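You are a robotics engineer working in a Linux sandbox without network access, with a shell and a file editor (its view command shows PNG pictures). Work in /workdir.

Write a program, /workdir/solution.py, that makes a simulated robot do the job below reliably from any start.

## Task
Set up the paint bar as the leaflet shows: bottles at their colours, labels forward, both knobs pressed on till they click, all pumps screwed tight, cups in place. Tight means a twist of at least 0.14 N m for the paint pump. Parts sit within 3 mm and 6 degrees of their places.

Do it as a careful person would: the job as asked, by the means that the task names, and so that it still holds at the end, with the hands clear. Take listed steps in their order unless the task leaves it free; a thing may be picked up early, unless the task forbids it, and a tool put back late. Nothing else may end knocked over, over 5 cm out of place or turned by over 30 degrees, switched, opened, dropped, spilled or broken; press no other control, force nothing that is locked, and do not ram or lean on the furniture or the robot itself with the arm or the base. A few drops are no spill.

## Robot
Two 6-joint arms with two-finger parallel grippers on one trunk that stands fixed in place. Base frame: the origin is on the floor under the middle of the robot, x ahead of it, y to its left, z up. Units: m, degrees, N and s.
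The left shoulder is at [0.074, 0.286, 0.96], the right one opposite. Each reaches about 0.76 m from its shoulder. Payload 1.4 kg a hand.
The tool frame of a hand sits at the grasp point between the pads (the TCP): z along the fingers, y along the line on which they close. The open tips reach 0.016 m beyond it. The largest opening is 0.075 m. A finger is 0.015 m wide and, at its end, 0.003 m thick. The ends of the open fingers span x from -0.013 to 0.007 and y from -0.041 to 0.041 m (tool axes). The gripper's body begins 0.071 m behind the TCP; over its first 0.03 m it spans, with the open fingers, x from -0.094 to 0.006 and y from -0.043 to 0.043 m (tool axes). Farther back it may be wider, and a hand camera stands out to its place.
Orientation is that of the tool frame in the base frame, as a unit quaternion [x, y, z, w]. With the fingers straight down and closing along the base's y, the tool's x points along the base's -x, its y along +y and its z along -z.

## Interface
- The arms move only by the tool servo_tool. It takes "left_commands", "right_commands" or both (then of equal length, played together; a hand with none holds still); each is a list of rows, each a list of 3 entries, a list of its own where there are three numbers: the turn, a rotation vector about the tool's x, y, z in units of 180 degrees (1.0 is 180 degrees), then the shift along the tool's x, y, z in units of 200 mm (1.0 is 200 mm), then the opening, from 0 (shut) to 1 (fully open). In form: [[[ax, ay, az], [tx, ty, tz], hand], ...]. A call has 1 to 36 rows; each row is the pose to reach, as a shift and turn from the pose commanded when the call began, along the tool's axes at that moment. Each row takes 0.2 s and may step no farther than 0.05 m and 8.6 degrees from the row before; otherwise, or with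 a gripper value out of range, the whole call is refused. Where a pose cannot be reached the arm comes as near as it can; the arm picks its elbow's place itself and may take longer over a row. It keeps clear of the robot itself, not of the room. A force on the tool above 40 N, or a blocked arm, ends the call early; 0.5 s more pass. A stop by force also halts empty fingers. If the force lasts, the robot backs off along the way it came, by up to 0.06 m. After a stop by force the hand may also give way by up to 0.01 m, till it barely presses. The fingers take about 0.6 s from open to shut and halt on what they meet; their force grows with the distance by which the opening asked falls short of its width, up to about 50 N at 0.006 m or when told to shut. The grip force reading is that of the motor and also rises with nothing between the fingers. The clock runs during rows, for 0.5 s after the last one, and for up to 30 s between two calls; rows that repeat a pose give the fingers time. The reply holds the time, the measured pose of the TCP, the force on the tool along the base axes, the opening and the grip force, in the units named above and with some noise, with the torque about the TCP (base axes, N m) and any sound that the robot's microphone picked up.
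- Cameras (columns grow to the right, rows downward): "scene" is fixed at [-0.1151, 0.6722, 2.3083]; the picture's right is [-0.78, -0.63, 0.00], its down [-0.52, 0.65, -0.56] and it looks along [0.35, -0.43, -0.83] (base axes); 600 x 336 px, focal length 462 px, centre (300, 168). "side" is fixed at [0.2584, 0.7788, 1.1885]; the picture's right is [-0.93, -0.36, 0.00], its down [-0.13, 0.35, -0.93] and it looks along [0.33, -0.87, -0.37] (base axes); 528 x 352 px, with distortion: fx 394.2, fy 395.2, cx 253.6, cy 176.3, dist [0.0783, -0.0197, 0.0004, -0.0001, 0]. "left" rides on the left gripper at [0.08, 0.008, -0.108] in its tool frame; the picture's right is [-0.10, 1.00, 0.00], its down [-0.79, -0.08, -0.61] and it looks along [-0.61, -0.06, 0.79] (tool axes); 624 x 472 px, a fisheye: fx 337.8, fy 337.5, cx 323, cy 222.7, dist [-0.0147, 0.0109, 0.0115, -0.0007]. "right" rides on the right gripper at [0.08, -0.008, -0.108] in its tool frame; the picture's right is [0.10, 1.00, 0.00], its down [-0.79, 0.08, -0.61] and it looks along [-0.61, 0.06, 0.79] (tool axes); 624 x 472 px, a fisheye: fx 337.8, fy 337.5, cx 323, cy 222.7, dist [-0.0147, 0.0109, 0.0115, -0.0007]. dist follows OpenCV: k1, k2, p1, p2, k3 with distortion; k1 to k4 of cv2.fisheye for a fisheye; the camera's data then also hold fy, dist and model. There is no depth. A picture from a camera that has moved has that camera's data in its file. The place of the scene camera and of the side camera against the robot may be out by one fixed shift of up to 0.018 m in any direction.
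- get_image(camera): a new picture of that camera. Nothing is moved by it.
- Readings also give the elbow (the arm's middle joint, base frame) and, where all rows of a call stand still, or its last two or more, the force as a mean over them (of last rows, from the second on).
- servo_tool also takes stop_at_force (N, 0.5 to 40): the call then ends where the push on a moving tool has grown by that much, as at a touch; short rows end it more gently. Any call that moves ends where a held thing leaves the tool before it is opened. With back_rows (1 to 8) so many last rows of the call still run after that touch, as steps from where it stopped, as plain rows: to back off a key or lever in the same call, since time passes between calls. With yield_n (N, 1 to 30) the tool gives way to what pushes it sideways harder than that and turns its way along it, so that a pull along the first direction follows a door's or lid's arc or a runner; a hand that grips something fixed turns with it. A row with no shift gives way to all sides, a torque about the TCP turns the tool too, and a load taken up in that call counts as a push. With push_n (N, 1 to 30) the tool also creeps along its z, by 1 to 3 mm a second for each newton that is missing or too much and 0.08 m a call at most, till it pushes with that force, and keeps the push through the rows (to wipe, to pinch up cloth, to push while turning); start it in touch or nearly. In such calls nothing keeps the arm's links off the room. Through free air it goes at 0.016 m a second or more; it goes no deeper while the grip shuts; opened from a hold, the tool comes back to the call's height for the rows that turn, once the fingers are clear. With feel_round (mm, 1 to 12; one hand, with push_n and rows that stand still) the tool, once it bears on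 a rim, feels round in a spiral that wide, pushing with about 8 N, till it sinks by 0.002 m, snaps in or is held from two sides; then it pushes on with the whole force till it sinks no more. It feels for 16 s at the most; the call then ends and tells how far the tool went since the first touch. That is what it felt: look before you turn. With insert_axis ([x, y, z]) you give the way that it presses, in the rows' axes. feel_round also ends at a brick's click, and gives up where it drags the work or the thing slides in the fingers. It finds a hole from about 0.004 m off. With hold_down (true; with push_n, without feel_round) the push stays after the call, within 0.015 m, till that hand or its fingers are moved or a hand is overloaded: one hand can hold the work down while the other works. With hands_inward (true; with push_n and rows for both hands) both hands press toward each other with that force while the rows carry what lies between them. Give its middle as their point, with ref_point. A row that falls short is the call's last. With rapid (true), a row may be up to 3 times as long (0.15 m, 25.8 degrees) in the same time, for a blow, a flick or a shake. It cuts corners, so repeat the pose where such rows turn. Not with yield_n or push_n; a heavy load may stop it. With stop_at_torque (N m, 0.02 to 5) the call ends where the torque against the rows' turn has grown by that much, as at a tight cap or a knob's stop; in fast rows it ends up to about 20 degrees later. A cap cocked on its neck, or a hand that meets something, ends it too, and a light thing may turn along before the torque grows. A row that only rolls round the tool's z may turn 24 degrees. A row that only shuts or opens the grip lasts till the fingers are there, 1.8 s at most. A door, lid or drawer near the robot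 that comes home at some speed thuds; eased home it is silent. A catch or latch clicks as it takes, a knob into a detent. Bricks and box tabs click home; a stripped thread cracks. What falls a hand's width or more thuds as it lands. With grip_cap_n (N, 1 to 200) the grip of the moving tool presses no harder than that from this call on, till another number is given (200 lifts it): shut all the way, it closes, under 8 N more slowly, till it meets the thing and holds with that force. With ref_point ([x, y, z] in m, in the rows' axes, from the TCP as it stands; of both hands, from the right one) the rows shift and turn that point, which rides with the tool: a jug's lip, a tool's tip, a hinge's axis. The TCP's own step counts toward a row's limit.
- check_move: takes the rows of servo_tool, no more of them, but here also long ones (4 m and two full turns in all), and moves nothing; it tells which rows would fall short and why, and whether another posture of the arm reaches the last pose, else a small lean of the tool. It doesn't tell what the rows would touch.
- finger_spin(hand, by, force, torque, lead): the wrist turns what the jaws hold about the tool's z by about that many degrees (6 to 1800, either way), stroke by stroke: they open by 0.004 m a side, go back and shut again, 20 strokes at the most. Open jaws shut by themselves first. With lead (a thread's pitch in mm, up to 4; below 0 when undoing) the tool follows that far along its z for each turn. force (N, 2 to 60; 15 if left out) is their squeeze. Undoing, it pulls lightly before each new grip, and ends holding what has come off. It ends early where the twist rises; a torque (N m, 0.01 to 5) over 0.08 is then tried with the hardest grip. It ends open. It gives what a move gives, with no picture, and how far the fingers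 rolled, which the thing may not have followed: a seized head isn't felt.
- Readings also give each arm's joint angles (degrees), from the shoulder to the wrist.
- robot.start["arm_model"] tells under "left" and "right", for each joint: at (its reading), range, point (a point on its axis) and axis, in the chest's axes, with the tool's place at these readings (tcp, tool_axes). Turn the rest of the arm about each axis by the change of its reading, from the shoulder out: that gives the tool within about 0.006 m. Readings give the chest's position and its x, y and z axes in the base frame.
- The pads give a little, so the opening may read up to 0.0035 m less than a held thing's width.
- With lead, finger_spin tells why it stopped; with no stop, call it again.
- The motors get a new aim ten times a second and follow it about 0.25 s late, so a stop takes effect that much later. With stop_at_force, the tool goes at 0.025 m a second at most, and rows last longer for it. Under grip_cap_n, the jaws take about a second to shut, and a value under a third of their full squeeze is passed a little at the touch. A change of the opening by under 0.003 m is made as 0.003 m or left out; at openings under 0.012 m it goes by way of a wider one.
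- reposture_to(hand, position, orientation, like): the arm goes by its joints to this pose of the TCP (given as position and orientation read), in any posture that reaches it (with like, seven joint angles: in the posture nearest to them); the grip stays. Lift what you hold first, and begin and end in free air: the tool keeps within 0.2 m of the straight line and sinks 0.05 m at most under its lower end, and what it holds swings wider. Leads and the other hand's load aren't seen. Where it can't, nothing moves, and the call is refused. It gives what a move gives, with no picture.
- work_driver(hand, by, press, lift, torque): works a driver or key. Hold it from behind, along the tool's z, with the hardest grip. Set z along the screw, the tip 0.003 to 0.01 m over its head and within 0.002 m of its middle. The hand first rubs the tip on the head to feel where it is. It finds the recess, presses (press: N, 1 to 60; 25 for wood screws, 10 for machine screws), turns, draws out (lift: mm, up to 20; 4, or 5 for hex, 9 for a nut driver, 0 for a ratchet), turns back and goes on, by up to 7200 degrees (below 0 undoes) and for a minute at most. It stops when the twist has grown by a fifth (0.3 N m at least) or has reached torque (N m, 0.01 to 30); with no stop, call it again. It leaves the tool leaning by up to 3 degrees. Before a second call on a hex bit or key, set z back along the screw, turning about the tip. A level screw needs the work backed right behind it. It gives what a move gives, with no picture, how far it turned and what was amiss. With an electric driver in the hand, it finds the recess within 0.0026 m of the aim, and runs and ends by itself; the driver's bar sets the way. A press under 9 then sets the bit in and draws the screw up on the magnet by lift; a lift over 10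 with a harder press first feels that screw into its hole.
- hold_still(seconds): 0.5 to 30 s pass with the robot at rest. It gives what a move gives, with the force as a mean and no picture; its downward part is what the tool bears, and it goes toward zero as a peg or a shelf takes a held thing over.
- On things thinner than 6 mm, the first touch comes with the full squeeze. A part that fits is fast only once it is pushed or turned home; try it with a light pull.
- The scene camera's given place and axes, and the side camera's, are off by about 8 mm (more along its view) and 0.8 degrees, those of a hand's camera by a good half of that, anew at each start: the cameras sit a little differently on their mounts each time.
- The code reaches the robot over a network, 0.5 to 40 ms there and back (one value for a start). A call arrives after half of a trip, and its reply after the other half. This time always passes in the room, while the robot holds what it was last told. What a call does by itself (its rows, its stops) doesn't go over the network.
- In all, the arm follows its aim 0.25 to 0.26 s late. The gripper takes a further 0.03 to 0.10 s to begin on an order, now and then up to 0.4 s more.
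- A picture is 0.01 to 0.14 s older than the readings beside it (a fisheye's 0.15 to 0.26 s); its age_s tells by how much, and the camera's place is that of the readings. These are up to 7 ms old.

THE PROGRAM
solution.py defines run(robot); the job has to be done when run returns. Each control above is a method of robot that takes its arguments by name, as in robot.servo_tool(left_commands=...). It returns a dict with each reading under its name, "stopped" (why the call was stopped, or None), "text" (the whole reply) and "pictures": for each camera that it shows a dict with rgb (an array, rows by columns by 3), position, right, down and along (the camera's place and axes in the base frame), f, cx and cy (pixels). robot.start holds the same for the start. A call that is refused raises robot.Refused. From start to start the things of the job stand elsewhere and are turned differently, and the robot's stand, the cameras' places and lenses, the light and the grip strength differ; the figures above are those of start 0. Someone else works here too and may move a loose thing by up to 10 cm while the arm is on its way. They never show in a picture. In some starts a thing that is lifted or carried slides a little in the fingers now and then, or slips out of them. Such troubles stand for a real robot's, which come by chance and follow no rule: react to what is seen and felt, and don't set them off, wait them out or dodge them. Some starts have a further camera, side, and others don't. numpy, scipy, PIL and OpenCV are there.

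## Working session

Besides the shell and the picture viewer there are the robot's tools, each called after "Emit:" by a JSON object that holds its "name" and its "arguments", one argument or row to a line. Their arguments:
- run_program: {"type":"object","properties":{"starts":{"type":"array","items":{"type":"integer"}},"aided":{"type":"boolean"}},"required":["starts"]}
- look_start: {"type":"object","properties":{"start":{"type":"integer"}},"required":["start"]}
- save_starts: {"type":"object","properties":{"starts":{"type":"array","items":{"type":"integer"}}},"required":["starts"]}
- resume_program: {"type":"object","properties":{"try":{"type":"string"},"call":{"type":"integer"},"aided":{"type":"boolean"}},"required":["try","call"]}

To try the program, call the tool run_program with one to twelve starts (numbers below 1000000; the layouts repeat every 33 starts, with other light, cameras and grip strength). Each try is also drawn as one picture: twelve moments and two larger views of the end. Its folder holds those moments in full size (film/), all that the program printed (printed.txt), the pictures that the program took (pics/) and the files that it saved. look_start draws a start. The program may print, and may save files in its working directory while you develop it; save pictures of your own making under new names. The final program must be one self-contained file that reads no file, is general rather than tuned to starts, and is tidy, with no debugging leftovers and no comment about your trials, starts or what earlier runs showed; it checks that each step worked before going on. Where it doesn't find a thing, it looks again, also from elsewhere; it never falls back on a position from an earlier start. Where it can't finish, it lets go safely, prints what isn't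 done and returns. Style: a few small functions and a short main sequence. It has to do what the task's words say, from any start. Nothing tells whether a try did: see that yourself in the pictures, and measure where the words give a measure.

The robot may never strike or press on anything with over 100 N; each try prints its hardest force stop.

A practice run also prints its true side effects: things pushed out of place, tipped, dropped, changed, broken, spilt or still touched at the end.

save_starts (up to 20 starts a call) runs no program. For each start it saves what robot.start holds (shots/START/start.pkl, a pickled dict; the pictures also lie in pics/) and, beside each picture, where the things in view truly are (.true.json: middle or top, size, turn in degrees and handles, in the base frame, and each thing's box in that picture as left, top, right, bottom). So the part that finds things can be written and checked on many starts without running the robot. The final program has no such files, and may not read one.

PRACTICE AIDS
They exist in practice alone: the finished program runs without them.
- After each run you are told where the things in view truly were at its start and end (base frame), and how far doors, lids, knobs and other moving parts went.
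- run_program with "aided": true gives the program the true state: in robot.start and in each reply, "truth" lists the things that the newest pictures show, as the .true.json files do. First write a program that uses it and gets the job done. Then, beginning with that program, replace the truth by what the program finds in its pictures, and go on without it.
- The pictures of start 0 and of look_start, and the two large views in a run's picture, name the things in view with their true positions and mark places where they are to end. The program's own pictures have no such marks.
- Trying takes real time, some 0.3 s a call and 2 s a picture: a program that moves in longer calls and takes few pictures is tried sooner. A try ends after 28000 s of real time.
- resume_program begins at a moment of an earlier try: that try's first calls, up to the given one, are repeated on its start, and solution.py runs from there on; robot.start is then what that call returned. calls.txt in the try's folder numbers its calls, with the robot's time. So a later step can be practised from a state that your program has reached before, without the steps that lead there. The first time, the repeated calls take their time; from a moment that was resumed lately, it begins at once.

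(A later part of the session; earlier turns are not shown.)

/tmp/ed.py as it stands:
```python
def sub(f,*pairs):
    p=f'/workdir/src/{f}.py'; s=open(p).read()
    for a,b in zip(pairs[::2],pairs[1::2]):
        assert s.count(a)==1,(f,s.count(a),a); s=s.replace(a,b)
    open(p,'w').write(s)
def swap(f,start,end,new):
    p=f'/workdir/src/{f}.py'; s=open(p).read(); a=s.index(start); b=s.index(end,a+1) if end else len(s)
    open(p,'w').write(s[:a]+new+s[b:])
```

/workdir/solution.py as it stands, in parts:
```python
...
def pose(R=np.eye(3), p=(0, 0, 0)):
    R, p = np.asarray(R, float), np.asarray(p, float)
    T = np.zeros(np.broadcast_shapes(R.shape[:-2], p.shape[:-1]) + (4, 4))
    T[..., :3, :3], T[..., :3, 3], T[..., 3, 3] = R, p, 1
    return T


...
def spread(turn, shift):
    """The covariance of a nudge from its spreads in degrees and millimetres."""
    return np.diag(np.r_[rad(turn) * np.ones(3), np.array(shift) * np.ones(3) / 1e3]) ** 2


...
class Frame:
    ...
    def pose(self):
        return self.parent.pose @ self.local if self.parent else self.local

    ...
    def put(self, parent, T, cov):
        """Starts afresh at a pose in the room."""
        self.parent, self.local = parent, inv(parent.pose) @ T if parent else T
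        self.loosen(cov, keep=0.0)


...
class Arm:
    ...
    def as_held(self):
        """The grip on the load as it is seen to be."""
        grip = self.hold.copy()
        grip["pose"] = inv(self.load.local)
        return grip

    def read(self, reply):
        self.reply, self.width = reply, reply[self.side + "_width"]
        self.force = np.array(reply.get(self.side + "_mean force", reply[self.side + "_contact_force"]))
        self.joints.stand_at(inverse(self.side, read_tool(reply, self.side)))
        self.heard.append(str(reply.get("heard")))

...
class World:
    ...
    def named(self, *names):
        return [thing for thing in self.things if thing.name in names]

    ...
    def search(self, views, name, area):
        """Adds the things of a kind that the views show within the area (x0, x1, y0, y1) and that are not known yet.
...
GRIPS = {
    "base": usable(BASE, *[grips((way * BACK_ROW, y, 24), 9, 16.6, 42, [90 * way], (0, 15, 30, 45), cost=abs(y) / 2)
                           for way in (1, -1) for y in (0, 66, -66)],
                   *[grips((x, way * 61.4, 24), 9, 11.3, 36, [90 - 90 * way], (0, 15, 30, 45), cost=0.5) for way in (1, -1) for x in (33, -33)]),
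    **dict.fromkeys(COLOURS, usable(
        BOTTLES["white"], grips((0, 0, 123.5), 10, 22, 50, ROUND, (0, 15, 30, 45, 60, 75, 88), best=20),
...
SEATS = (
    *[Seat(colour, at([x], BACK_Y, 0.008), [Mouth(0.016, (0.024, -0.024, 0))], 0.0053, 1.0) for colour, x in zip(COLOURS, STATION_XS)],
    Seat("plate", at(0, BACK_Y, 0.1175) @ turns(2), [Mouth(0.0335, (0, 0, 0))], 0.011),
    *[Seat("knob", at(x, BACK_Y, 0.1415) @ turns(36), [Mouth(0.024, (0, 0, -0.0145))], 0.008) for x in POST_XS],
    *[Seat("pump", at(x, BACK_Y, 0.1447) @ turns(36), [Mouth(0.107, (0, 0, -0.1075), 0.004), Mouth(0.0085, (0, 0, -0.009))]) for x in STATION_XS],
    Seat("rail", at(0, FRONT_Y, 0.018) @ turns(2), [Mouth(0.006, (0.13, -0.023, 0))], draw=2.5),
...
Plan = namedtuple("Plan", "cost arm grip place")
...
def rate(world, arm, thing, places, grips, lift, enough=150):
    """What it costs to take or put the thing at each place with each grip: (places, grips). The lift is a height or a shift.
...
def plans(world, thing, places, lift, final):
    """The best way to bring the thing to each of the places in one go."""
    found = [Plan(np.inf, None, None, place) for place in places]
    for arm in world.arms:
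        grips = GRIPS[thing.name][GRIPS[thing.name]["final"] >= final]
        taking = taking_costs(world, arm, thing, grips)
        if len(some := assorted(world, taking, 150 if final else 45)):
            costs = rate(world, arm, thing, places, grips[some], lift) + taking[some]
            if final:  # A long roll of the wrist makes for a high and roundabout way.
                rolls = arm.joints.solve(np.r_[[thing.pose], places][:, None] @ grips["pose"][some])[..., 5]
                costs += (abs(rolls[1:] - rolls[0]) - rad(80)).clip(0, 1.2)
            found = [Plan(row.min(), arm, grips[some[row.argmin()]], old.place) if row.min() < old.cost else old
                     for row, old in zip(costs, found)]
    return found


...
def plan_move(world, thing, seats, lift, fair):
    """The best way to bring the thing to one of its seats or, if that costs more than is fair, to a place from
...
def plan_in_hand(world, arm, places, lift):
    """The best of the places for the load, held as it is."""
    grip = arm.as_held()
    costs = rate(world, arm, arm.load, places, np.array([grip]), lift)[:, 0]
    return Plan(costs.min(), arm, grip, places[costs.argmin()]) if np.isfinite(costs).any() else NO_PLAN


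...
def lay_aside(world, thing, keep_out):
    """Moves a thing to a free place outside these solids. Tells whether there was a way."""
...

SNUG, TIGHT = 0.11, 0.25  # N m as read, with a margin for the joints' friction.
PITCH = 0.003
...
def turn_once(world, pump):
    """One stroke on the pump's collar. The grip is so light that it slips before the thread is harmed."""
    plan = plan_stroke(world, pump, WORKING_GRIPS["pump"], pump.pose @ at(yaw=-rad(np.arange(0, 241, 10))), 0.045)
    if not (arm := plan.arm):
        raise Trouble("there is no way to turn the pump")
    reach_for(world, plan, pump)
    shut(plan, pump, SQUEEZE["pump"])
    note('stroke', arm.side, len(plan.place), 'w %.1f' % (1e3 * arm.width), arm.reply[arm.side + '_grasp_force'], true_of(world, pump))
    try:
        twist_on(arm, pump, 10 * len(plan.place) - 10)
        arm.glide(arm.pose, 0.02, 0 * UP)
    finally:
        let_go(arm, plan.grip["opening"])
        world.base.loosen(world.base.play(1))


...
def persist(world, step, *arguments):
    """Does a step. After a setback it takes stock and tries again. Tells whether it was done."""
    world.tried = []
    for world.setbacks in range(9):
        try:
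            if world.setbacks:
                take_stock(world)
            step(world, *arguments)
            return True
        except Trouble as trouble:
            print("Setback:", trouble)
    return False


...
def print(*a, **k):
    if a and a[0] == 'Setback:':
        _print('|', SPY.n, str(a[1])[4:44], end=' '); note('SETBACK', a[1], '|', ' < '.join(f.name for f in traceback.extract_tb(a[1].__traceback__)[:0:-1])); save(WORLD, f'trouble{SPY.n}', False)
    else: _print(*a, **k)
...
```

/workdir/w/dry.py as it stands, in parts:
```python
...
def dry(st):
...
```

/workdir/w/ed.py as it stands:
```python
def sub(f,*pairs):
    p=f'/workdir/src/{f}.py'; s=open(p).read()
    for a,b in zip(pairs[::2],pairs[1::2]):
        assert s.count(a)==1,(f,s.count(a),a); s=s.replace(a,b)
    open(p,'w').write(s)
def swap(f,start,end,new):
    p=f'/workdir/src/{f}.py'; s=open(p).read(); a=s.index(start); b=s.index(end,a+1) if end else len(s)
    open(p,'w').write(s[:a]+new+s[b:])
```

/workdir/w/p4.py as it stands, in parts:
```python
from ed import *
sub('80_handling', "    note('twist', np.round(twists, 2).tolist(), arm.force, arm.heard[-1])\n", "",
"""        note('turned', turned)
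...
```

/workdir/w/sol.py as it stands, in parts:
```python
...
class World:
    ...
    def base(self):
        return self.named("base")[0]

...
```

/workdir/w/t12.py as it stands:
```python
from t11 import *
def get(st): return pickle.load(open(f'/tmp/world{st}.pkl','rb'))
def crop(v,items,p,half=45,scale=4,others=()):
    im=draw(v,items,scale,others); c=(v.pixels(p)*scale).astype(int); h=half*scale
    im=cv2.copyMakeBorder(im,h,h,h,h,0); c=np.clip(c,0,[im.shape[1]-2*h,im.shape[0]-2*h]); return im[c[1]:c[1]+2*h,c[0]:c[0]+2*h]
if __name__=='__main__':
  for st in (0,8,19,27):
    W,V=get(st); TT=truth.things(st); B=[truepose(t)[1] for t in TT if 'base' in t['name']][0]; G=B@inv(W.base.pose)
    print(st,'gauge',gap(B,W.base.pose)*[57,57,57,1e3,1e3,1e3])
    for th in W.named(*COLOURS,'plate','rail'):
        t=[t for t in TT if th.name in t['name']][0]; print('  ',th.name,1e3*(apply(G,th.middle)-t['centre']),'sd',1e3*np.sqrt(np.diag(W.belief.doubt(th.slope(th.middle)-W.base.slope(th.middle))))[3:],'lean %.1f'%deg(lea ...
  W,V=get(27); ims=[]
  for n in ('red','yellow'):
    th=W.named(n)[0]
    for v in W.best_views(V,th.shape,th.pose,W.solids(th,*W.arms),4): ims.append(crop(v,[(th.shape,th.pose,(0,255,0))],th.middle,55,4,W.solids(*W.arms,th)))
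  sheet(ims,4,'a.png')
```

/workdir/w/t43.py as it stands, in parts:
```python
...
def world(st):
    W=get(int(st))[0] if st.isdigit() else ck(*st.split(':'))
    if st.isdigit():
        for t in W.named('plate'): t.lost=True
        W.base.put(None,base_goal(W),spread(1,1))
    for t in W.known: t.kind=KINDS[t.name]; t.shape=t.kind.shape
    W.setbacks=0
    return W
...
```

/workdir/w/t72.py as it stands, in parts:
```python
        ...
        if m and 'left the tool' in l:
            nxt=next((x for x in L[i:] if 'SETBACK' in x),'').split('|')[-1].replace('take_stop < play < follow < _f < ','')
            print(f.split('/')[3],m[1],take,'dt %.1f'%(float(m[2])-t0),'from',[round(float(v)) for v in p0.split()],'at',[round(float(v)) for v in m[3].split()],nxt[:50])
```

```bash
cd /workdir/w; for s in 130 131 132 133 134 135 136 137 138 139; do grep -h SETBACK ../runs/032_start$s/log.txt | sed "s/#  SETBACK/$s/; s/was stopped in row [0-9]* ([a-z]* hand): //; s/; the commanded pose is now the measured one//; s/take_stop < play < follow < _f < //" | cut -c1-170; done
```

```text
130 the fingers missed the pump | shut < close_on < take < take < take_for < fetch < install
130 the left arm the held thing left the tool | glide < take < take < take_for < fetch < install
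131 the right arm the held thing left the tool | travel < set_down < lay_aside < make_room < take_for < fetch < install
131 the right arm the held thing left the tool | travel < set_down < fetch < install
132 the left arm cannot reach | follow < _f < glide < hook_in < lower_in < insert < install
132 the right arm has met something | review < follow < _f < glide < insert < install
133 the knob is not where it was | reach_for < take < take < take_for < fetch < install
133 the right arm cannot reach | follow < _f < glide < settle < reach_for < take < take < take_for < fetch < install
134 the left arm the held thing left the tool | travel < insert < install
135 the left arm the held thing left the tool | travel < set_down < fetch < install
135 the right arm the held thing left the tool | travel < insert < install
135 the fingers missed the pump | shut < close_on < take < take < take_for < fetch < install
135 the right arm the held thing left the tool | travel < set_down < fetch < install
136 the base is not where it was | insert < install
136 the cup is not where it was | reach_for < take < take < take_for < fetch < install
138 the cup is not where it was | reach_for < take < take < take_for < fetch < install
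139 the cup does not sit in its seat | insert < install
```

```bash
cd /workdir; cat w/build.py; cat src/00_head.py src/10_geometry.py src/22_body.py; python -m pyflakes --version 2>&1 | head -1
```

```text
import glob, re
def source(upto='99'): return ''.join(open(f).read() for f in sorted(glob.glob('/workdir/src/*.py')) if f.split('/')[-1][:2]<=upto)
if __name__=='__main__':
    import sys
    s=source()
    if sys.argv[1]!='final': s='''__name__ = 'sol'
import sys
class _M:
    def __getattr__(s, n):
        if n not in globals(): raise AttributeError(n)
        return globals()[n]
sys.modules['sol'] = _M()
'''+s+open('/workdir/w/h.py').read()+open(sys.argv[1]).read()
    else:
        s = re.sub(r'(?m)^ +note\(.*\n', '', s).rstrip('\n') + '\n'
        assert 'note(' not in s and 'true_of' not in s
    compile(s,'solution.py','exec'); open('/workdir/solution.py','w').write(s)
"""Sets up the paint bar in the leaflet's order: bottles, neck plate, knobs, pumps, cup rail, cups."""
from collections import namedtuple
from contextlib import suppress
from functools import cached_property

import cv2
import numpy as np
from scipy.sparse.csgraph import dijkstra
from scipy.spatial.distance import cdist
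from scipy.spatial.transform import Rotation

cv2.setNumThreads(1)

# ---------------------------------------------------------------- poses

UP = np.array([0.0, 0.0, 1.0])
rad, deg, norm = np.radians, np.degrees, np.linalg.norm


def unit(v):
    return v / np.maximum(norm(v, axis=-1, keepdims=True), 1e-12)


def wrap(angle, period=2 * np.pi):
    return (angle + period / 2) % period - period / 2


def rot(axis, angle):
    """Rotation matrices about the x (0), y (1) or z (2) axis."""
    angle = np.asarray(angle, float)
    i, j = (axis + 1) % 3, (axis + 2) % 3
    R = np.zeros(angle.shape + (3, 3))
    R[..., axis, axis] = 1
    R[..., i, i] = R[..., j, j] = np.cos(angle)
    R[..., j, i] = np.sin(angle)
    R[..., i, j] = -np.sin(angle)
    return R


def pose(R=np.eye(3), p=(0, 0, 0)):
    R, p = np.asarray(R, float), np.asarray(p, float)
    T = np.zeros(np.broadcast_shapes(R.shape[:-2], p.shape[:-1]) + (4, 4))
    T[..., :3, :3], T[..., :3, 3], T[..., 3, 3] = R, p, 1
    return T


def at(x=0.0, y=0.0, z=0.0, yaw=0.0):
    return pose(rot(2, yaw), np.stack(np.broadcast_arrays(x, y, z), -1))


def inv(T):
    R = np.swapaxes(T[..., :3, :3], -1, -2)
    return pose(R, -(R @ T[..., :3, 3:])[..., 0])


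def apply(T, points):
    """Points (n, 3) under one pose or many: (..., n, 3)."""
    points = np.asarray(points, float)
    shift = T[..., :3, 3] if points.ndim == 1 else T[..., None, :3, 3]
    return points @ np.swapaxes(T[..., :3, :3], -1, -2) + shift


def shifted(T, by):
    return pose(T[..., :3, :3], T[..., :3, 3] + by)


def rotvec(R):
    return Rotation.from_matrix(R[..., :3, :3]).as_rotvec()


def nudged(T, step):
    """T turned about its own origin by step[:3] and shifted by step[3:], both in outer axes."""
    return pose(Rotation.from_rotvec(step[..., :3]).as_matrix() @ T[..., :3, :3], T[..., :3, 3] + step[..., 3:])


def gap(A, B):
    """The step that nudges A into B."""
    return np.concatenate([rotvec(B[..., :3, :3] @ np.swapaxes(A[..., :3, :3], -1, -2)), (B - A)[..., :3, 3]], -1)


def between(A, B, shares):
    return nudged(A, np.outer(shares, gap(A, B)))


def heading(T):
    return np.arctan2(T[..., 1, 0], T[..., 0, 0])


def lean(T):
    return np.arccos(np.clip(T[..., 2, 2], -1, 1))


def grid(*axes):
    return [a.ravel() for a in np.meshgrid(*axes, indexing="ij")]


# ---------------------------------------------------------------- the arms' kinematics

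SIDES = {"left": 1, "right": -1}
UPPER_ARM, FOREARM, ELBOW_BEND, WRIST = 0.264, 0.2522, rad(13.76), 0.0738
TCP_FROM_WRIST = np.array([0.044, 0.0, 0.1664])
JOINT_MIN = rad([-125, -60, 24, -88, -88, -118])
JOINT_MAX = rad([125, 118, 160, 88, 88, 118])


def shoulder(side):
    return np.array([0.06, 0.3 * SIDES[side], 0.96])


def chain(side, q):
    """The six joints' axes, a point on each, and the tool's pose."""
    q1, q2, q3, q4, q5, q6 = np.moveaxis(np.asarray(q, float), -1, 0)
    turret = rot(2, q1)
    wrist = turret @ rot(1, q2 + q3 + q4)
    tool = wrist @ rot(0, q5) @ rot(2, q6)
    p2 = shoulder(side) + 0.02 * turret[..., 0]
    p3 = p2 + UPPER_ARM * (turret @ rot(1, q2))[..., 2]
    p4 = p3 + FOREARM * (turret @ rot(1, q2 + q3 - ELBOW_BEND))[..., 2]
    p5 = p4 + WRIST * wrist[..., 2]
    across = turret[..., 1]
    axes = np.stack([turret[..., 2], across, across, across, wrist[..., 0], tool[..., 2]], -2)
    points = np.stack([shoulder(side) + 0 * p2, p2, p3, p4, p5, p5], -2)
    return axes, points, pose(tool, p5 + tool @ TCP_FROM_WRIST)


def forward(side, q):
    return chain(side, q)[2]


def inverse(side, T):
    """Joint angles, elbow up; out of reach shows as an elbow below its range."""
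    centre = T[..., :3, 3] - T[..., :3, :3] @ TCP_FROM_WRIST - shoulder(side)
    q1 = np.arctan2(centre[..., 1], centre[..., 0])
    M = rot(2, -q1) @ T[..., :3, :3]
    pitch = (np.arctan2(M[..., 0, 2], M[..., 2, 2]) + 0.3) % (2 * np.pi) - 0.3
    out = norm(centre[..., :2], axis=-1) - 0.02 - WRIST * np.sin(pitch)
    high = centre[..., 2] - WRIST * np.cos(pitch)
    cosine = (out ** 2 + high ** 2 - UPPER_ARM ** 2 - FOREARM ** 2) / (2 * UPPER_ARM * FOREARM)
    bend = np.where(cosine < 1, np.arccos(np.clip(cosine, -1, 1)), -np.sqrt(2 * abs(cosine - 1)))
    q2 = np.arctan2(out, high) - np.arctan2(FOREARM * np.sin(bend), UPPER_ARM + FOREARM * np.cos(bend))
    q3 = bend + ELBOW_BEND
    q5 = -np.arcsin(np.clip(M[..., 1, 2], -1, 1))
    return np.stack([q1, q2, q3, pitch - q2 - q3, q5, np.arctan2(M[..., 1, 0], M[..., 1, 1])], -1)


def jacobian(side, q, point):
    """How a frame at this point of the hand is nudged by each joint: (6, 6)."""
    axes, points, _ = chain(side, q)
    return np.concatenate([axes, np.cross(axes, point - points)], 1).T


def weight_torques(side, q):
    """About what each joint has to hold of the arm's own weight."""
    axes, points, tool = chain(side, q)
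    centres = np.r_[(points[1:5] + points[2:]) / 2, [apply(tool, (-0.04, 0, -0.1))]]
    moments = np.cross(centres[:, None] - points, -9.8 * UP) * np.array([1.4, 1.0, 0.45, 0.35, 0.75])[:, None, None]
    return np.tril((moments * axes).sum(-1), 1).sum(0)


def tool_pose(p, azimuth, tilt=0.0, roll=0.0):
    """Fingers down, then tilted to point towards the azimuth, then rolled."""
    return pose(rot(2, azimuth) @ rot(1, np.pi - np.asarray(tilt)) @ rot(2, roll), p)


# ---------------------------------------------------------------- the robot's own bulk, as balls

def string_of_balls(a, b, radius, count):
    return np.c_[np.linspace(a, b, count), np.full(count, radius)] / 1e3


FINGER_BALLS = np.concatenate([
    string_of_balls((6 - radius, radius, z), (back + radius, radius, z), radius, count)
    for z, back, radius, count in ((14, -5, 2, 2), (8, -12, 2.5, 3), (1, -19, 3, 4), (-8, -28, 4, 4),
                                   (-19, -39, 6.5, 4), (-33, -54, 9.5, 4), (-52, -94, 13, 4))])
HAND_BALLS = np.concatenate(
    [string_of_balls((-12, y, -76), (-76, y, -76), 21, 3) for y in (-28, 0, 28)]
    + [string_of_balls((-44, 0, -112), (-44, 0, -166), 33, 3), string_of_balls((10, 0, -108), (60, 0, -122), 18, 3),
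       string_of_balls((84, -8, -118), (84, 8, -118), 20, 2)])
OUTERMOST = [1, 24, 26, 49, -1, -2]


def hand_balls(width):
    """Centres in the tool frame, and radii."""
    finger = FINGER_BALLS + np.multiply.outer(width, (0, 0.5, 0, 0))[..., None, :]
    body = np.broadcast_to(HAND_BALLS, finger.shape[:-2] + HAND_BALLS.shape)
    return np.concatenate([finger, finger * (1, -1, 1, 1), body], -2)


def arm_balls(side, q, width):
    """Centres of the balls of the hand and the arm at these joint angles, and their radii."""
    axes, points, tool = chain(side, q)
    hand = hand_balls(width)
    elbow, wrist, centre = points[..., 2, :], points[..., 3, :], points[..., 4, :]
    links = [(centre - share * axes[..., 4, :], 0.034) for share in (0.035, 0.065)] + [((wrist + centre) / 2, 0.04)]
    links += [(wrist + share * (elbow - wrist), 0.045) for share in np.linspace(0, 1, 6)]
    links += [(elbow + share * (points[..., 1, :] - elbow), 0.05) for share in (0.14, 0.28)]
    centres = np.concatenate([apply(tool, hand[..., :3]), np.stack([link[0] for link in links], -2)], -2)
    return centres, np.r_[hand_balls(0)[:, 3], [link[1] for link in links]]


class Balls:
    """An arm as something that is in the way or hides things."""

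    def __init__(self, centres, radii):
        self.centres, self.radii = centres, radii
        low, high = (centres - radii[:, None]).min(0), (centres + radii[:, None]).max(0)
        self.centre, self.half = (low + high) / 2, (high - low) / 2

    def distance(self, points):
        return (cdist(points, self.centres) - self.radii).min(-1)

    def hides(self, eye, points):
        rays, centres = points - eye, self.centres - eye
        along = np.clip(rays @ centres.T / (rays ** 2).sum(1)[:, None], 0, 1)
        return (norm(along[..., None] * rays[:, None] - centres, axis=-1) < self.radii + 0.001).any(1)


TRUNK = Shape([Prism(None, 400, 960, 500, 905, -45)] + [rod(None, 150, 905, 1030, 60, 300 * way) for way in SIDES.values()])
TABLE_TOP = Shape([Prism(None, 1000, 2400, -60, 0, 500)])
ROOMY = 0.04


def clearance(solids, centres, radii=0.0):
    """How far each ball is from the solids, up to what counts as roomy."""
    flat, reach = centres.reshape(-1, 3), np.broadcast_to(radii, centres.shape[:-1]).ravel()
    free = np.full(len(flat), ROOMY)
    for shape, T in solids:
        near = np.flatnonzero(abs(flat[:, 2] - apply(T, shape.centre)[2]) < abs(T[2, :3]) @ shape.half + reach + ROOMY)
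        local = apply(inv(T), flat[near])
        close = (abs(local - shape.centre) - shape.half).max(1) < reach[near] + free[near]
        if close.any():
            near = near[close]
            free[near] = np.minimum(free[near], shape.distance(local[close]) - reach[near])
    return free.reshape(centres.shape[:-1])


def unhidden(eye, points, solids):
    """Which of the points the eye sees past the solids."""
    seen = np.ones(len(points), bool)
    for shape, T in solids:
        rays, centre = points[seen] - eye, apply(T, shape.centre) - eye
        if (norm(np.cross(unit(rays), centre), axis=1) < norm(shape.half)).any():
            seen[seen] = ~shape.hides(apply(inv(T), eye), apply(inv(T), points[seen]))
    return seen
python3.13: No module named pyflakes
```

```bash
cd /workdir; cat src/20_shapes.py
```

```text
# ---------------------------------------------------------------- shapes of the things

class Prism:
    """An upright prism over a rounded rectangle, sized in millimetres. With no height it is a
    mark on a face: a patch of paint or, with no paint, the rim of a hollow."""

    def __init__(self, paint, length, width, z0, z1, x=0.0, y=0.0, corner=0.0, flare=0.0, crisp=False):
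        self.paint, self.crisp = paint, crisp
        self.middle, self.half = np.array([x, y]) / 1e3, np.array([length, width]) / 2e3
        self.z0, self.z1, self.corner, self.flare = z0 / 1e3, z1 / 1e3, corner / 1e3, flare / 2e3
        self.round = self.corner >= self.half.min()
        self.rim, self.normals = self.outline()

    def support(self, normals):
        return self.middle + np.sign(normals) * (self.half - self.corner) + self.corner * normals

    def outline(self):
        if self.round:
            angles = np.linspace(0, 2 * np.pi, int(12 + 900 * self.corner), endpoint=False)
            normals = np.stack([np.cos(angles), np.sin(angles)], 1)
            return self.middle + self.corner * normals, normals
        points, normals = [], []
        for normal in np.array([[1.0, 0], [0, 1], [-1, 0], [0, -1]]):
            along = normal[::-1] * (self.half - self.corner)
            count = int(1 + 25 * np.sqrt(2 * norm(along)))
            points += [self.middle + normal * self.half + s * along for s in (np.arange(count) + 0.5) * 2 / count - 1]
            normals += [normal] * count
        return np.array(points), np.array(normals)

    def ring(self, z, grow=0.0):
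        spread = grow + self.flare * (z - self.z0) / max(self.z1 - self.z0, 1e-9)
        return np.c_[self.rim + spread * self.normals, np.full(len(self.rim), z)]

    def limbs(self, eye):
        """The two upright outlines as seen from the eye: points, tangents, outward normals."""
        slope = self.flare / (self.z1 - self.z0)
        shares = (np.arange(count := int(2 + 130 * (self.z1 - self.z0))) + 0.5) / count
        for turn in (1, -1):
            foot = self.middle
            for _ in range(3):
                sight = eye[:2] - foot
                tilt = np.clip(slope * (eye[2] - self.z0) / max(norm(sight), 1e-6), -1, 1)
                normal = rot(2, turn * np.arccos(tilt))[:2, :2] @ unit(sight)
                foot = self.support(normal)
            up = np.r_[self.flare * normal, self.z1 - self.z0]
            if abs(tilt) < 0.9:
                yield np.r_[foot, self.z0] + np.outer(shares, up), unit(up), np.r_[normal, 0]

    def edges(self, eye):
        """What the eye sees of it: (points, tangents, outward directions, paint inside or None)."""
        out = np.c_[self.normals, 0 * self.normals[:, 0]]
        along = np.cross(UP, out)
        if self.z0 == self.z1:
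            if eye[2] > self.z1:
                yield self.ring(self.z1), along, out if self.paint else -out, self.paint
            return
        for z, way in ((self.z1, UP), (self.z0, -UP)):
            points = self.ring(z)
            wall = ((eye - points) * (out - UP * self.flare / (self.z1 - self.z0))).sum(1) > 0
            if (eye - points[0]) @ way <= 0:
                yield points[wall], along[wall], way, self.paint
                continue
            yield points[~wall], along[~wall], out[~wall], self.paint
            if self.crisp and z == self.z1:
                wall &= (unit(eye - points) * out).sum(1) * (self.z1 - self.z0) > 0.007 * norm(eye - points, axis=1)
                yield points[wall], along[wall], out[wall], None
        for limb in self.limbs(eye):
            yield *limb, self.paint

    def distance(self, points):
        flare = self.flare * np.clip((points[..., 2] - self.z0) / (self.z1 - self.z0), 0, 1)
        d = abs(points[..., :2] - self.middle) - (self.half - self.corner)
        side = norm(np.maximum(d, 0), axis=-1) + np.minimum(d.max(-1), 0) - self.corner - flare
        end = np.maximum(self.z0 - points[..., 2], points[..., 2] - self.z1)
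        return np.hypot(np.maximum(side, 0), np.maximum(end, 0)) + np.minimum(np.maximum(side, end), 0)

    def hides(self, eye, points):
        """Which of the points lie behind it, seen from the eye."""
        ray = points - eye + 1e-9
        half = self.half - 0.0005 - (0 if self.round else 0.3 * self.corner)
        low, high = np.r_[self.middle - half, self.z0 + 0.0005], np.r_[self.middle + half, self.z1 - 0.0005]
        a, b = (low - eye) / ray, (high - eye) / ray
        enter, leave = np.minimum(a, b).max(1), np.maximum(a, b).min(1)
        if self.round:
            square = (ray[:, :2] ** 2).sum(1)
            nearest = ray[:, :2] @ (self.middle - eye[:2]) / square
            miss = norm(eye[:2] + nearest[:, None] * ray[:, :2] - self.middle, axis=1)
            chord = np.sqrt(np.maximum(half[0] ** 2 - miss ** 2, 0) / square)
            enter, leave = np.maximum(enter, nearest - chord), np.minimum(leave, nearest + chord)
        return np.maximum(enter, 0) < np.minimum(leave, 1)


def rod(paint, width, z0, z1, x=0.0, y=0.0, flare=0.0):
    return Prism(paint, width, width, z0, z1, x, y, width / 2, flare)


class Shape:
    """Solids and marks make the outline that is sought in pictures; bulges only take up room."""

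    def __init__(self, solids, marks=(), bulges=()):
        self.solids, self.marks, self.bulk = solids, marks, (*solids, *bulges)
        self.skin = corners = np.concatenate([s.ring(z)[::2] for s in self.bulk for z in np.linspace(s.z0, s.z1, int(2 + 25 * (s.z1 - s.z0)))])
        self.centre = (corners.min(0) + corners.max(0)) / 2
        self.half = (corners.max(0) - corners.min(0)) / 2

    def edges(self, eye):
        parts = [e for prism in (*self.solids, *self.marks) for e in prism.edges(eye)]
        points, tangents, outwards = (np.concatenate([np.broadcast_to(e[k], e[0].shape) for e in parts]) for k in range(3))
        paints = np.concatenate([np.full(len(e[0]), PAINT.get(e[3], -1)) for e in parts])
        return points, tangents, outwards, paints

    def distance(self, points):
        return np.min([s.distance(points) for s in self.bulk], 0)

    def hides(self, eye, points):
        return np.any([s.hides(eye, points) for s in self.solids], 0)


class Fingers:
    """The outline of the two fingers as the hand's own camera sees it."""

    LINES = (((5.2, 3.5, 14), (5.2, 6.35, -2), (0, 1, 0), 8), ((5.2, 6.7, -8), (5.3, 19.05, -38), (0, 1, 0), 8),
             ((-4.8, 0, 13), (-11.8, 0, 6), (0, -1, 0), 8), ((-19.7, 0.3, -2), (-40.5, 1.7, -25), (0, -1, 0), 8),
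             ((5.2, 0.7, 15.7), (5.2, 2, 15.7), (0.5, 0, 1), 2))

    def __init__(self, width):
        self.width, self.centre, self.half = width, np.zeros(3), np.zeros(3)

    def edges(self, eye):
        rows = [np.array([(a + share * np.subtract(b, a)) / 1e3 + (0, self.width / 2, 0), unit(np.subtract(b, a)), out]) * (1, way, 1)
                for a, b, out, count in self.LINES for share in np.linspace(0.12, 0.88, count) for way in (1, -1)]
        return *np.swapaxes(rows, 0, 1), np.full(len(rows), PAINT["black"])

    def hides(self, eye, points):
        return np.zeros(len(points), bool)


COLOURS = ("white", "yellow", "red", "blue")
STATIONS = (-99, -33, 33, 99)
POSTS = (-143, 143)
BACK_ROW, FRONT_ROW = 31, -27.5

BASE = Shape(
    [Prism("wood", 312, 134, 2, 24, crisp=True)]
    + [rod("steel", width, z0, z1, x, BACK_ROW) for x in POSTS for width, z0, z1 in ((11.6, 24, 117.5), (7.7, 117.5, 151))],
    [Prism(None, 49.4, 49.4, 24, 24, x, BACK_ROW) for x in STATIONS]
    + [Prism(None, 262, 48.6, 24, 24, 0, FRONT_ROW)]
    + [Prism(colour, 40, 10.4, 24, 24, x, -59) for colour, x in zip(COLOURS, STATIONS)])
BOTTLES = {colour: Shape([Prism(colour, 47.2, 47.2, 0, 106, corner=3), rod(colour, 22, 106, 136)], [rod(None, 18, 136, 136)])
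           for colour in COLOURS}
PLATE = Shape([Prism("wood", 306, 42, 0, 8, crisp=True)],
              [rod(None, 28, 8, 8, x) for x in STATIONS] + [rod(None, 8.4, 8, 8, x) for x in POSTS])
RAIL = Shape([Prism("slate", 260, 46, 0, 16, crisp=True)], [rod(None, 34, 16, 16, x) for x in STATIONS])
CUP = Shape([rod("cup", 30, 0, 31.5, flare=8.6)])
KNOB = Shape([rod("teal", 18.4, -14.5, 14.5)])
PUMP = Shape([rod("white", 6, -107.5, -40), rod("white", 12, -33, -9), rod("black", 33, -9, 9),
              rod("black", 9, 9, 24.5), rod("black", 21, 24.5, 35.3)], bulges=[Prism("black", 20, 9, 26, 35, 17.5)])
RACK = Shape([Prism("wood", 292, 40, 97.5, 105, crisp=True)] + [Prism("wood", 8, 40, 0, 97.5, x) for x in (-142, 142)],
             [rod(None, 15.4, 105, 105, x) for x in (-109, -36.3, 36.3, 109)])
LIP = Shape([Prism("wood", 8, 250, 6, 16, 163)])
TRAY = Shape([Prism("tray", 330, 250, 0, 6, crisp=True), *LIP.solids])
LEAFLET = Shape([Prism("white", 300, 424, -2, 0, 150, crisp=True)])
```

```bash
cd /workdir/w; cat > p5.py <<'EOF'
from ed import *
sub('80_handling', 'SNUG, TIGHT = 0.11, 0.25', 'SNUG, TIGHT = 0.11, 0.28',
'"""One stroke on the pump\'s collar. The grip is so light that it slips before the thread is harmed."""',
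'"""One stroke on the pump\'s collar, with a grip that is light enough to slip once the pump is tight."""')
sub('90_main', '        except Trouble as trouble:\n', '        except (Trouble, ArithmeticError, IndexError, ValueError) as trouble:\n',
'"""Does a step. After a setback it takes stock and tries again. Tells whether it was done."""',
'"""Does a step. After a setback, or a reckoning that comes to nothing, it takes stock and tries again. Tells whether it was done."""')
sub('70_planning', '''    found = [Plan(np.inf, None, None, place) for place in places]
    for arm in world.arms:
''', '''    found = [Plan(np.inf, None, None, place) for place in places]
    for arm in world.arms if found else ():
''')
sub('80_handling', '''    grip = arm.as_held()
    costs = rate(world, arm, arm.load, places, np.array([grip]), lift)[:, 0]
''', '''    grip = arm.as_held()
    costs = rate(world, arm, arm.load, places, np.array([grip]), lift)[:, 0] if len(places) else []
''')
EOF
python p5.py; cat > t119.py <<'EOF'
from dry import *
W,R=dry((31,120,'survey')); none=np.zeros((0,4,4)); t=W.named('plate')[0]
print(plans(W,t,none,0.03,False))
vis.free_places=lambda *a,**k: none
print(lay_aside(W,t,[]), plan_move(W,t,W.base.pose@SEATS[4].poses,0.05,0)[1])
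a=W.arms[1]; a.load=t; a.hold=GRIPS['plate'][0]; t.put(a.joints,a.pose,spread(1,1)); print(plan_in_hand(W,a,none,0.03))
EOF
python t119.py 2>&1 | tail -5; cd ..; python w/build.py final; python - <<'EOF'
import ast,re,collections
s=open('/workdir/solution.py').read(); T=ast.parse(s)
used=collections.Counter([n.id for n in ast.walk(T) if isinstance(n,ast.Name) and isinstance(n.ctx,ast.Load)]+[n.attr for n in ast.walk(T) if isinstance(n,ast.Attribute) and isinstance(n.ctx,ast.Load)])
defs=[n.name for n in ast.walk(T) if isinstance(n,(ast.FunctionDef,ast.ClassDef))]+[n.id for n in ast.walk(T) if isinstance(n,ast.Name) and isinstance(n.ctx,ast.Store)]+[n.attr for n in ast.walk(T) if isinstance(n,ast.Attribute) and isinstance(n.ctx,ast.Store)]
print('unused',sorted({d for d in defs if not used[d]}))
print('lines',s.count('\n'),'longest',max(map(len,s.split('\n'))),'prints',re.findall(r'print\(.*',s),'io',re.findall(r'\bopen\(|pickle|truth|imread|imwrite|np\.load|sleep',s))
print([l.strip() for l in s.split('\n') if re.search(r'(?i)trial|debug|earlier run|start \d|todo|batch',l)])
top=[n.name for n in T.body if isinstance(n,(ast.FunctionDef,ast.ClassDef))]; print('dups',[k for k,v in collections.Counter(top).items() if v>1])
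print([ (n.name,n.end_lineno-n.lineno) for n in ast.walk(T) if isinstance(n,ast.FunctionDef) and n.end_lineno-n.lineno>26])
EOF
```

```text
[]
False True
Plan(cost=inf, arm=None, grip=None, place=None)
unused ['_', 'run']
lines 2492 longest 157 prints ['print("Setback:", trouble)', 'print("Not done: " + ", ".join(names) if names else "The paint bar is set up.")'] io []
['trial = Thing(Belief(), name, T, spread((tilt, tilt, turn), (shift, shift, min(4, 2 * tilt + 0.2))))', 'doubt = trial.belief.cov + lever @ view.doubt @ lever.T + spread(0.1, 0.5)', 'riders = [(shape, trial.pose @ local) for shape, local in self.riders(name)]', 'found = fit(view, kind.shape, trial.pose, doubt, view.screens + others + riders)', 'if trial.proved_by(found):', 'trial.belief.absorb(np.eye(6), doubt, found)', 'return evidence, trial.pose, trial.belief.cov', 'trials = self.arm.joints.solve(np.array([nudged(self.carried(path), bump * step) for step in steps]) @ self.grip["pose"])', 'gains = costs(trials) - costs(path)', 'for trial in trials[best_of(np.where(gains < 0, gains, np.inf), 3)]:', 'if self.passable(trial[bump[:, 0] > 1e-6]):', 'path = trial']
dups []
[('find_all', 30)]
```

```bash
cd /workdir; sed -i -E 's/\btrial\b/hunch/g' src/60_world.py; sed -i -E 's/\btrials\b/variants/g; s/\btrial\b/variant/g' src/70_planning.py; grep -n -E "\bhunch\b|variant" src/60_world.py src/70_planning.py | cut -c1-150; python w/build.py final; rm -rf w/src_033; cp -r src w/src_033; cp solution.py w/solution_033.py; python -c "
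import runpy; m=runpy.run_path('solution.py'); print(len(m['SEATS']), m['TIGHT'])"; cd w; timeout 500 python dry.py 32:139:survey 2>&1 | tail -2 | cut -c1-500; timeout 200 python t117.py 1 | tail -2; tail -32 ../solution.py; df -h /workdir | tail -1
```

```text
src/60_world.py:167:        """Refines a hunch in the views that show it best. Gives the evidence for it, its pose and doubt."""
src/60_world.py:172:        hunch = Thing(Belief(), name, T, spread((tilt, tilt, turn), (shift, shift, min(4, 2 * tilt + 0.2))))
src/60_world.py:176:            doubt = hunch.belief.cov + lever @ view.doubt @ lever.T + spread(0.1, 0.5)
src/60_world.py:177:            riders = [(shape, hunch.pose @ local) for shape, local in self.riders(name)]
src/60_world.py:178:            found = fit(view, kind.shape, hunch.pose, doubt, view.screens + others + riders)
src/60_world.py:179:            if hunch.proved_by(found):
src/60_world.py:180:                hunch.belief.absorb(np.eye(6), doubt, found)
src/60_world.py:184:        return evidence, hunch.pose, hunch.belief.cov
src/70_planning.py:256:            variants = self.arm.joints.solve(np.array([nudged(self.carried(path), bump * step) for step in steps]) @ self.grip[
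src/70_planning.py:257:            gains = costs(variants) - costs(path)
src/70_planning.py:258:            for variant in variants[best_of(np.where(gains < 0, gains, np.inf), 3)]:
src/70_planning.py:259:                if self.passable(variant[bump[:, 0] > 1e-6]):
src/70_planning.py:260:                    path = variant
16 0.28
32:139:survey ba:l1.4/t0/w16 wh:l2.4/t60/w22 wh:l1.5/t29/w22 ye:l1.4/t30/w22 re:l1.7/t44/w22 bl:l1.5/t30/w22 pl:l3.6/t9/w42 kn:l2.1/t37/w18 kn:l0.8/t10/w0 kn:r5.8/t1/w18 kn:l0.9/t15/w0 pu:r2.4/t35/w12 pu:l3.9/t30/w33 (l120) (l200) (l160) (l200) (l150) pu:r2.4/t56/w33 (l160) (l170) (l190) (l170) (l190) pu:l5.7/t51/w33 (l220) (l220) (l170) (l200) pu:r4.7/t51/w6 pu:r2.8/t30/w33 (l140) (l150) (l210) (l150) (l210) ra:l5.0/t0/w6 cu:l2.1/t15/w38 cu:l2.5/t45/w38 cu:l3.3/t46/w38 cu:l2.0/t30/w38 | sim 152
31 124 1611 16 3 -> [([0.303, 0.174, 0.757], 83)] leads [] 14s
31 124 1818 16 3 -> [([0.303, 0.174, 0.757], 83)] leads [] 15s
    return False


# ---------------------------------------------------------------- the job

def is_done(world, seat):
    thing = occupant(world, seat)
    return bool(thing) and (thing.fast or seat.name not in FASTEN)


def install(world, seat):
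    if not any(thing.parent is world.base for thing in world.things):
        place_base(world)
    if not occupant(world, seat):
        insert(world, fetch(world, seat), seat)
    if not is_done(world, seat):
        FASTEN[seat.name](world, occupant(world, seat))


def undone(world):
    return [seat for seat in SEATS if not is_done(world, seat)]


def run(robot):
    world = World(robot)
    if persist(world, survey):
        for _ in range(len(SEATS) + 3):
            if not undone(world) or not persist(world, install, undone(world)[0]):
                break
    persist(world, free_hands)
    names = [seat.name for seat in undone(world)]
    print("Not done: " + ", ".join(names) if names else "The paint bar is set up.")
/dev/vda        252G   45G   37G  55% /
```

```bash
cd /workdir; cmp solution.py w/solution_033.py && echo "solution.py is the final build"; ls runs | tail -2
```

```text
solution.py is the final build
032_start138
032_start139
```

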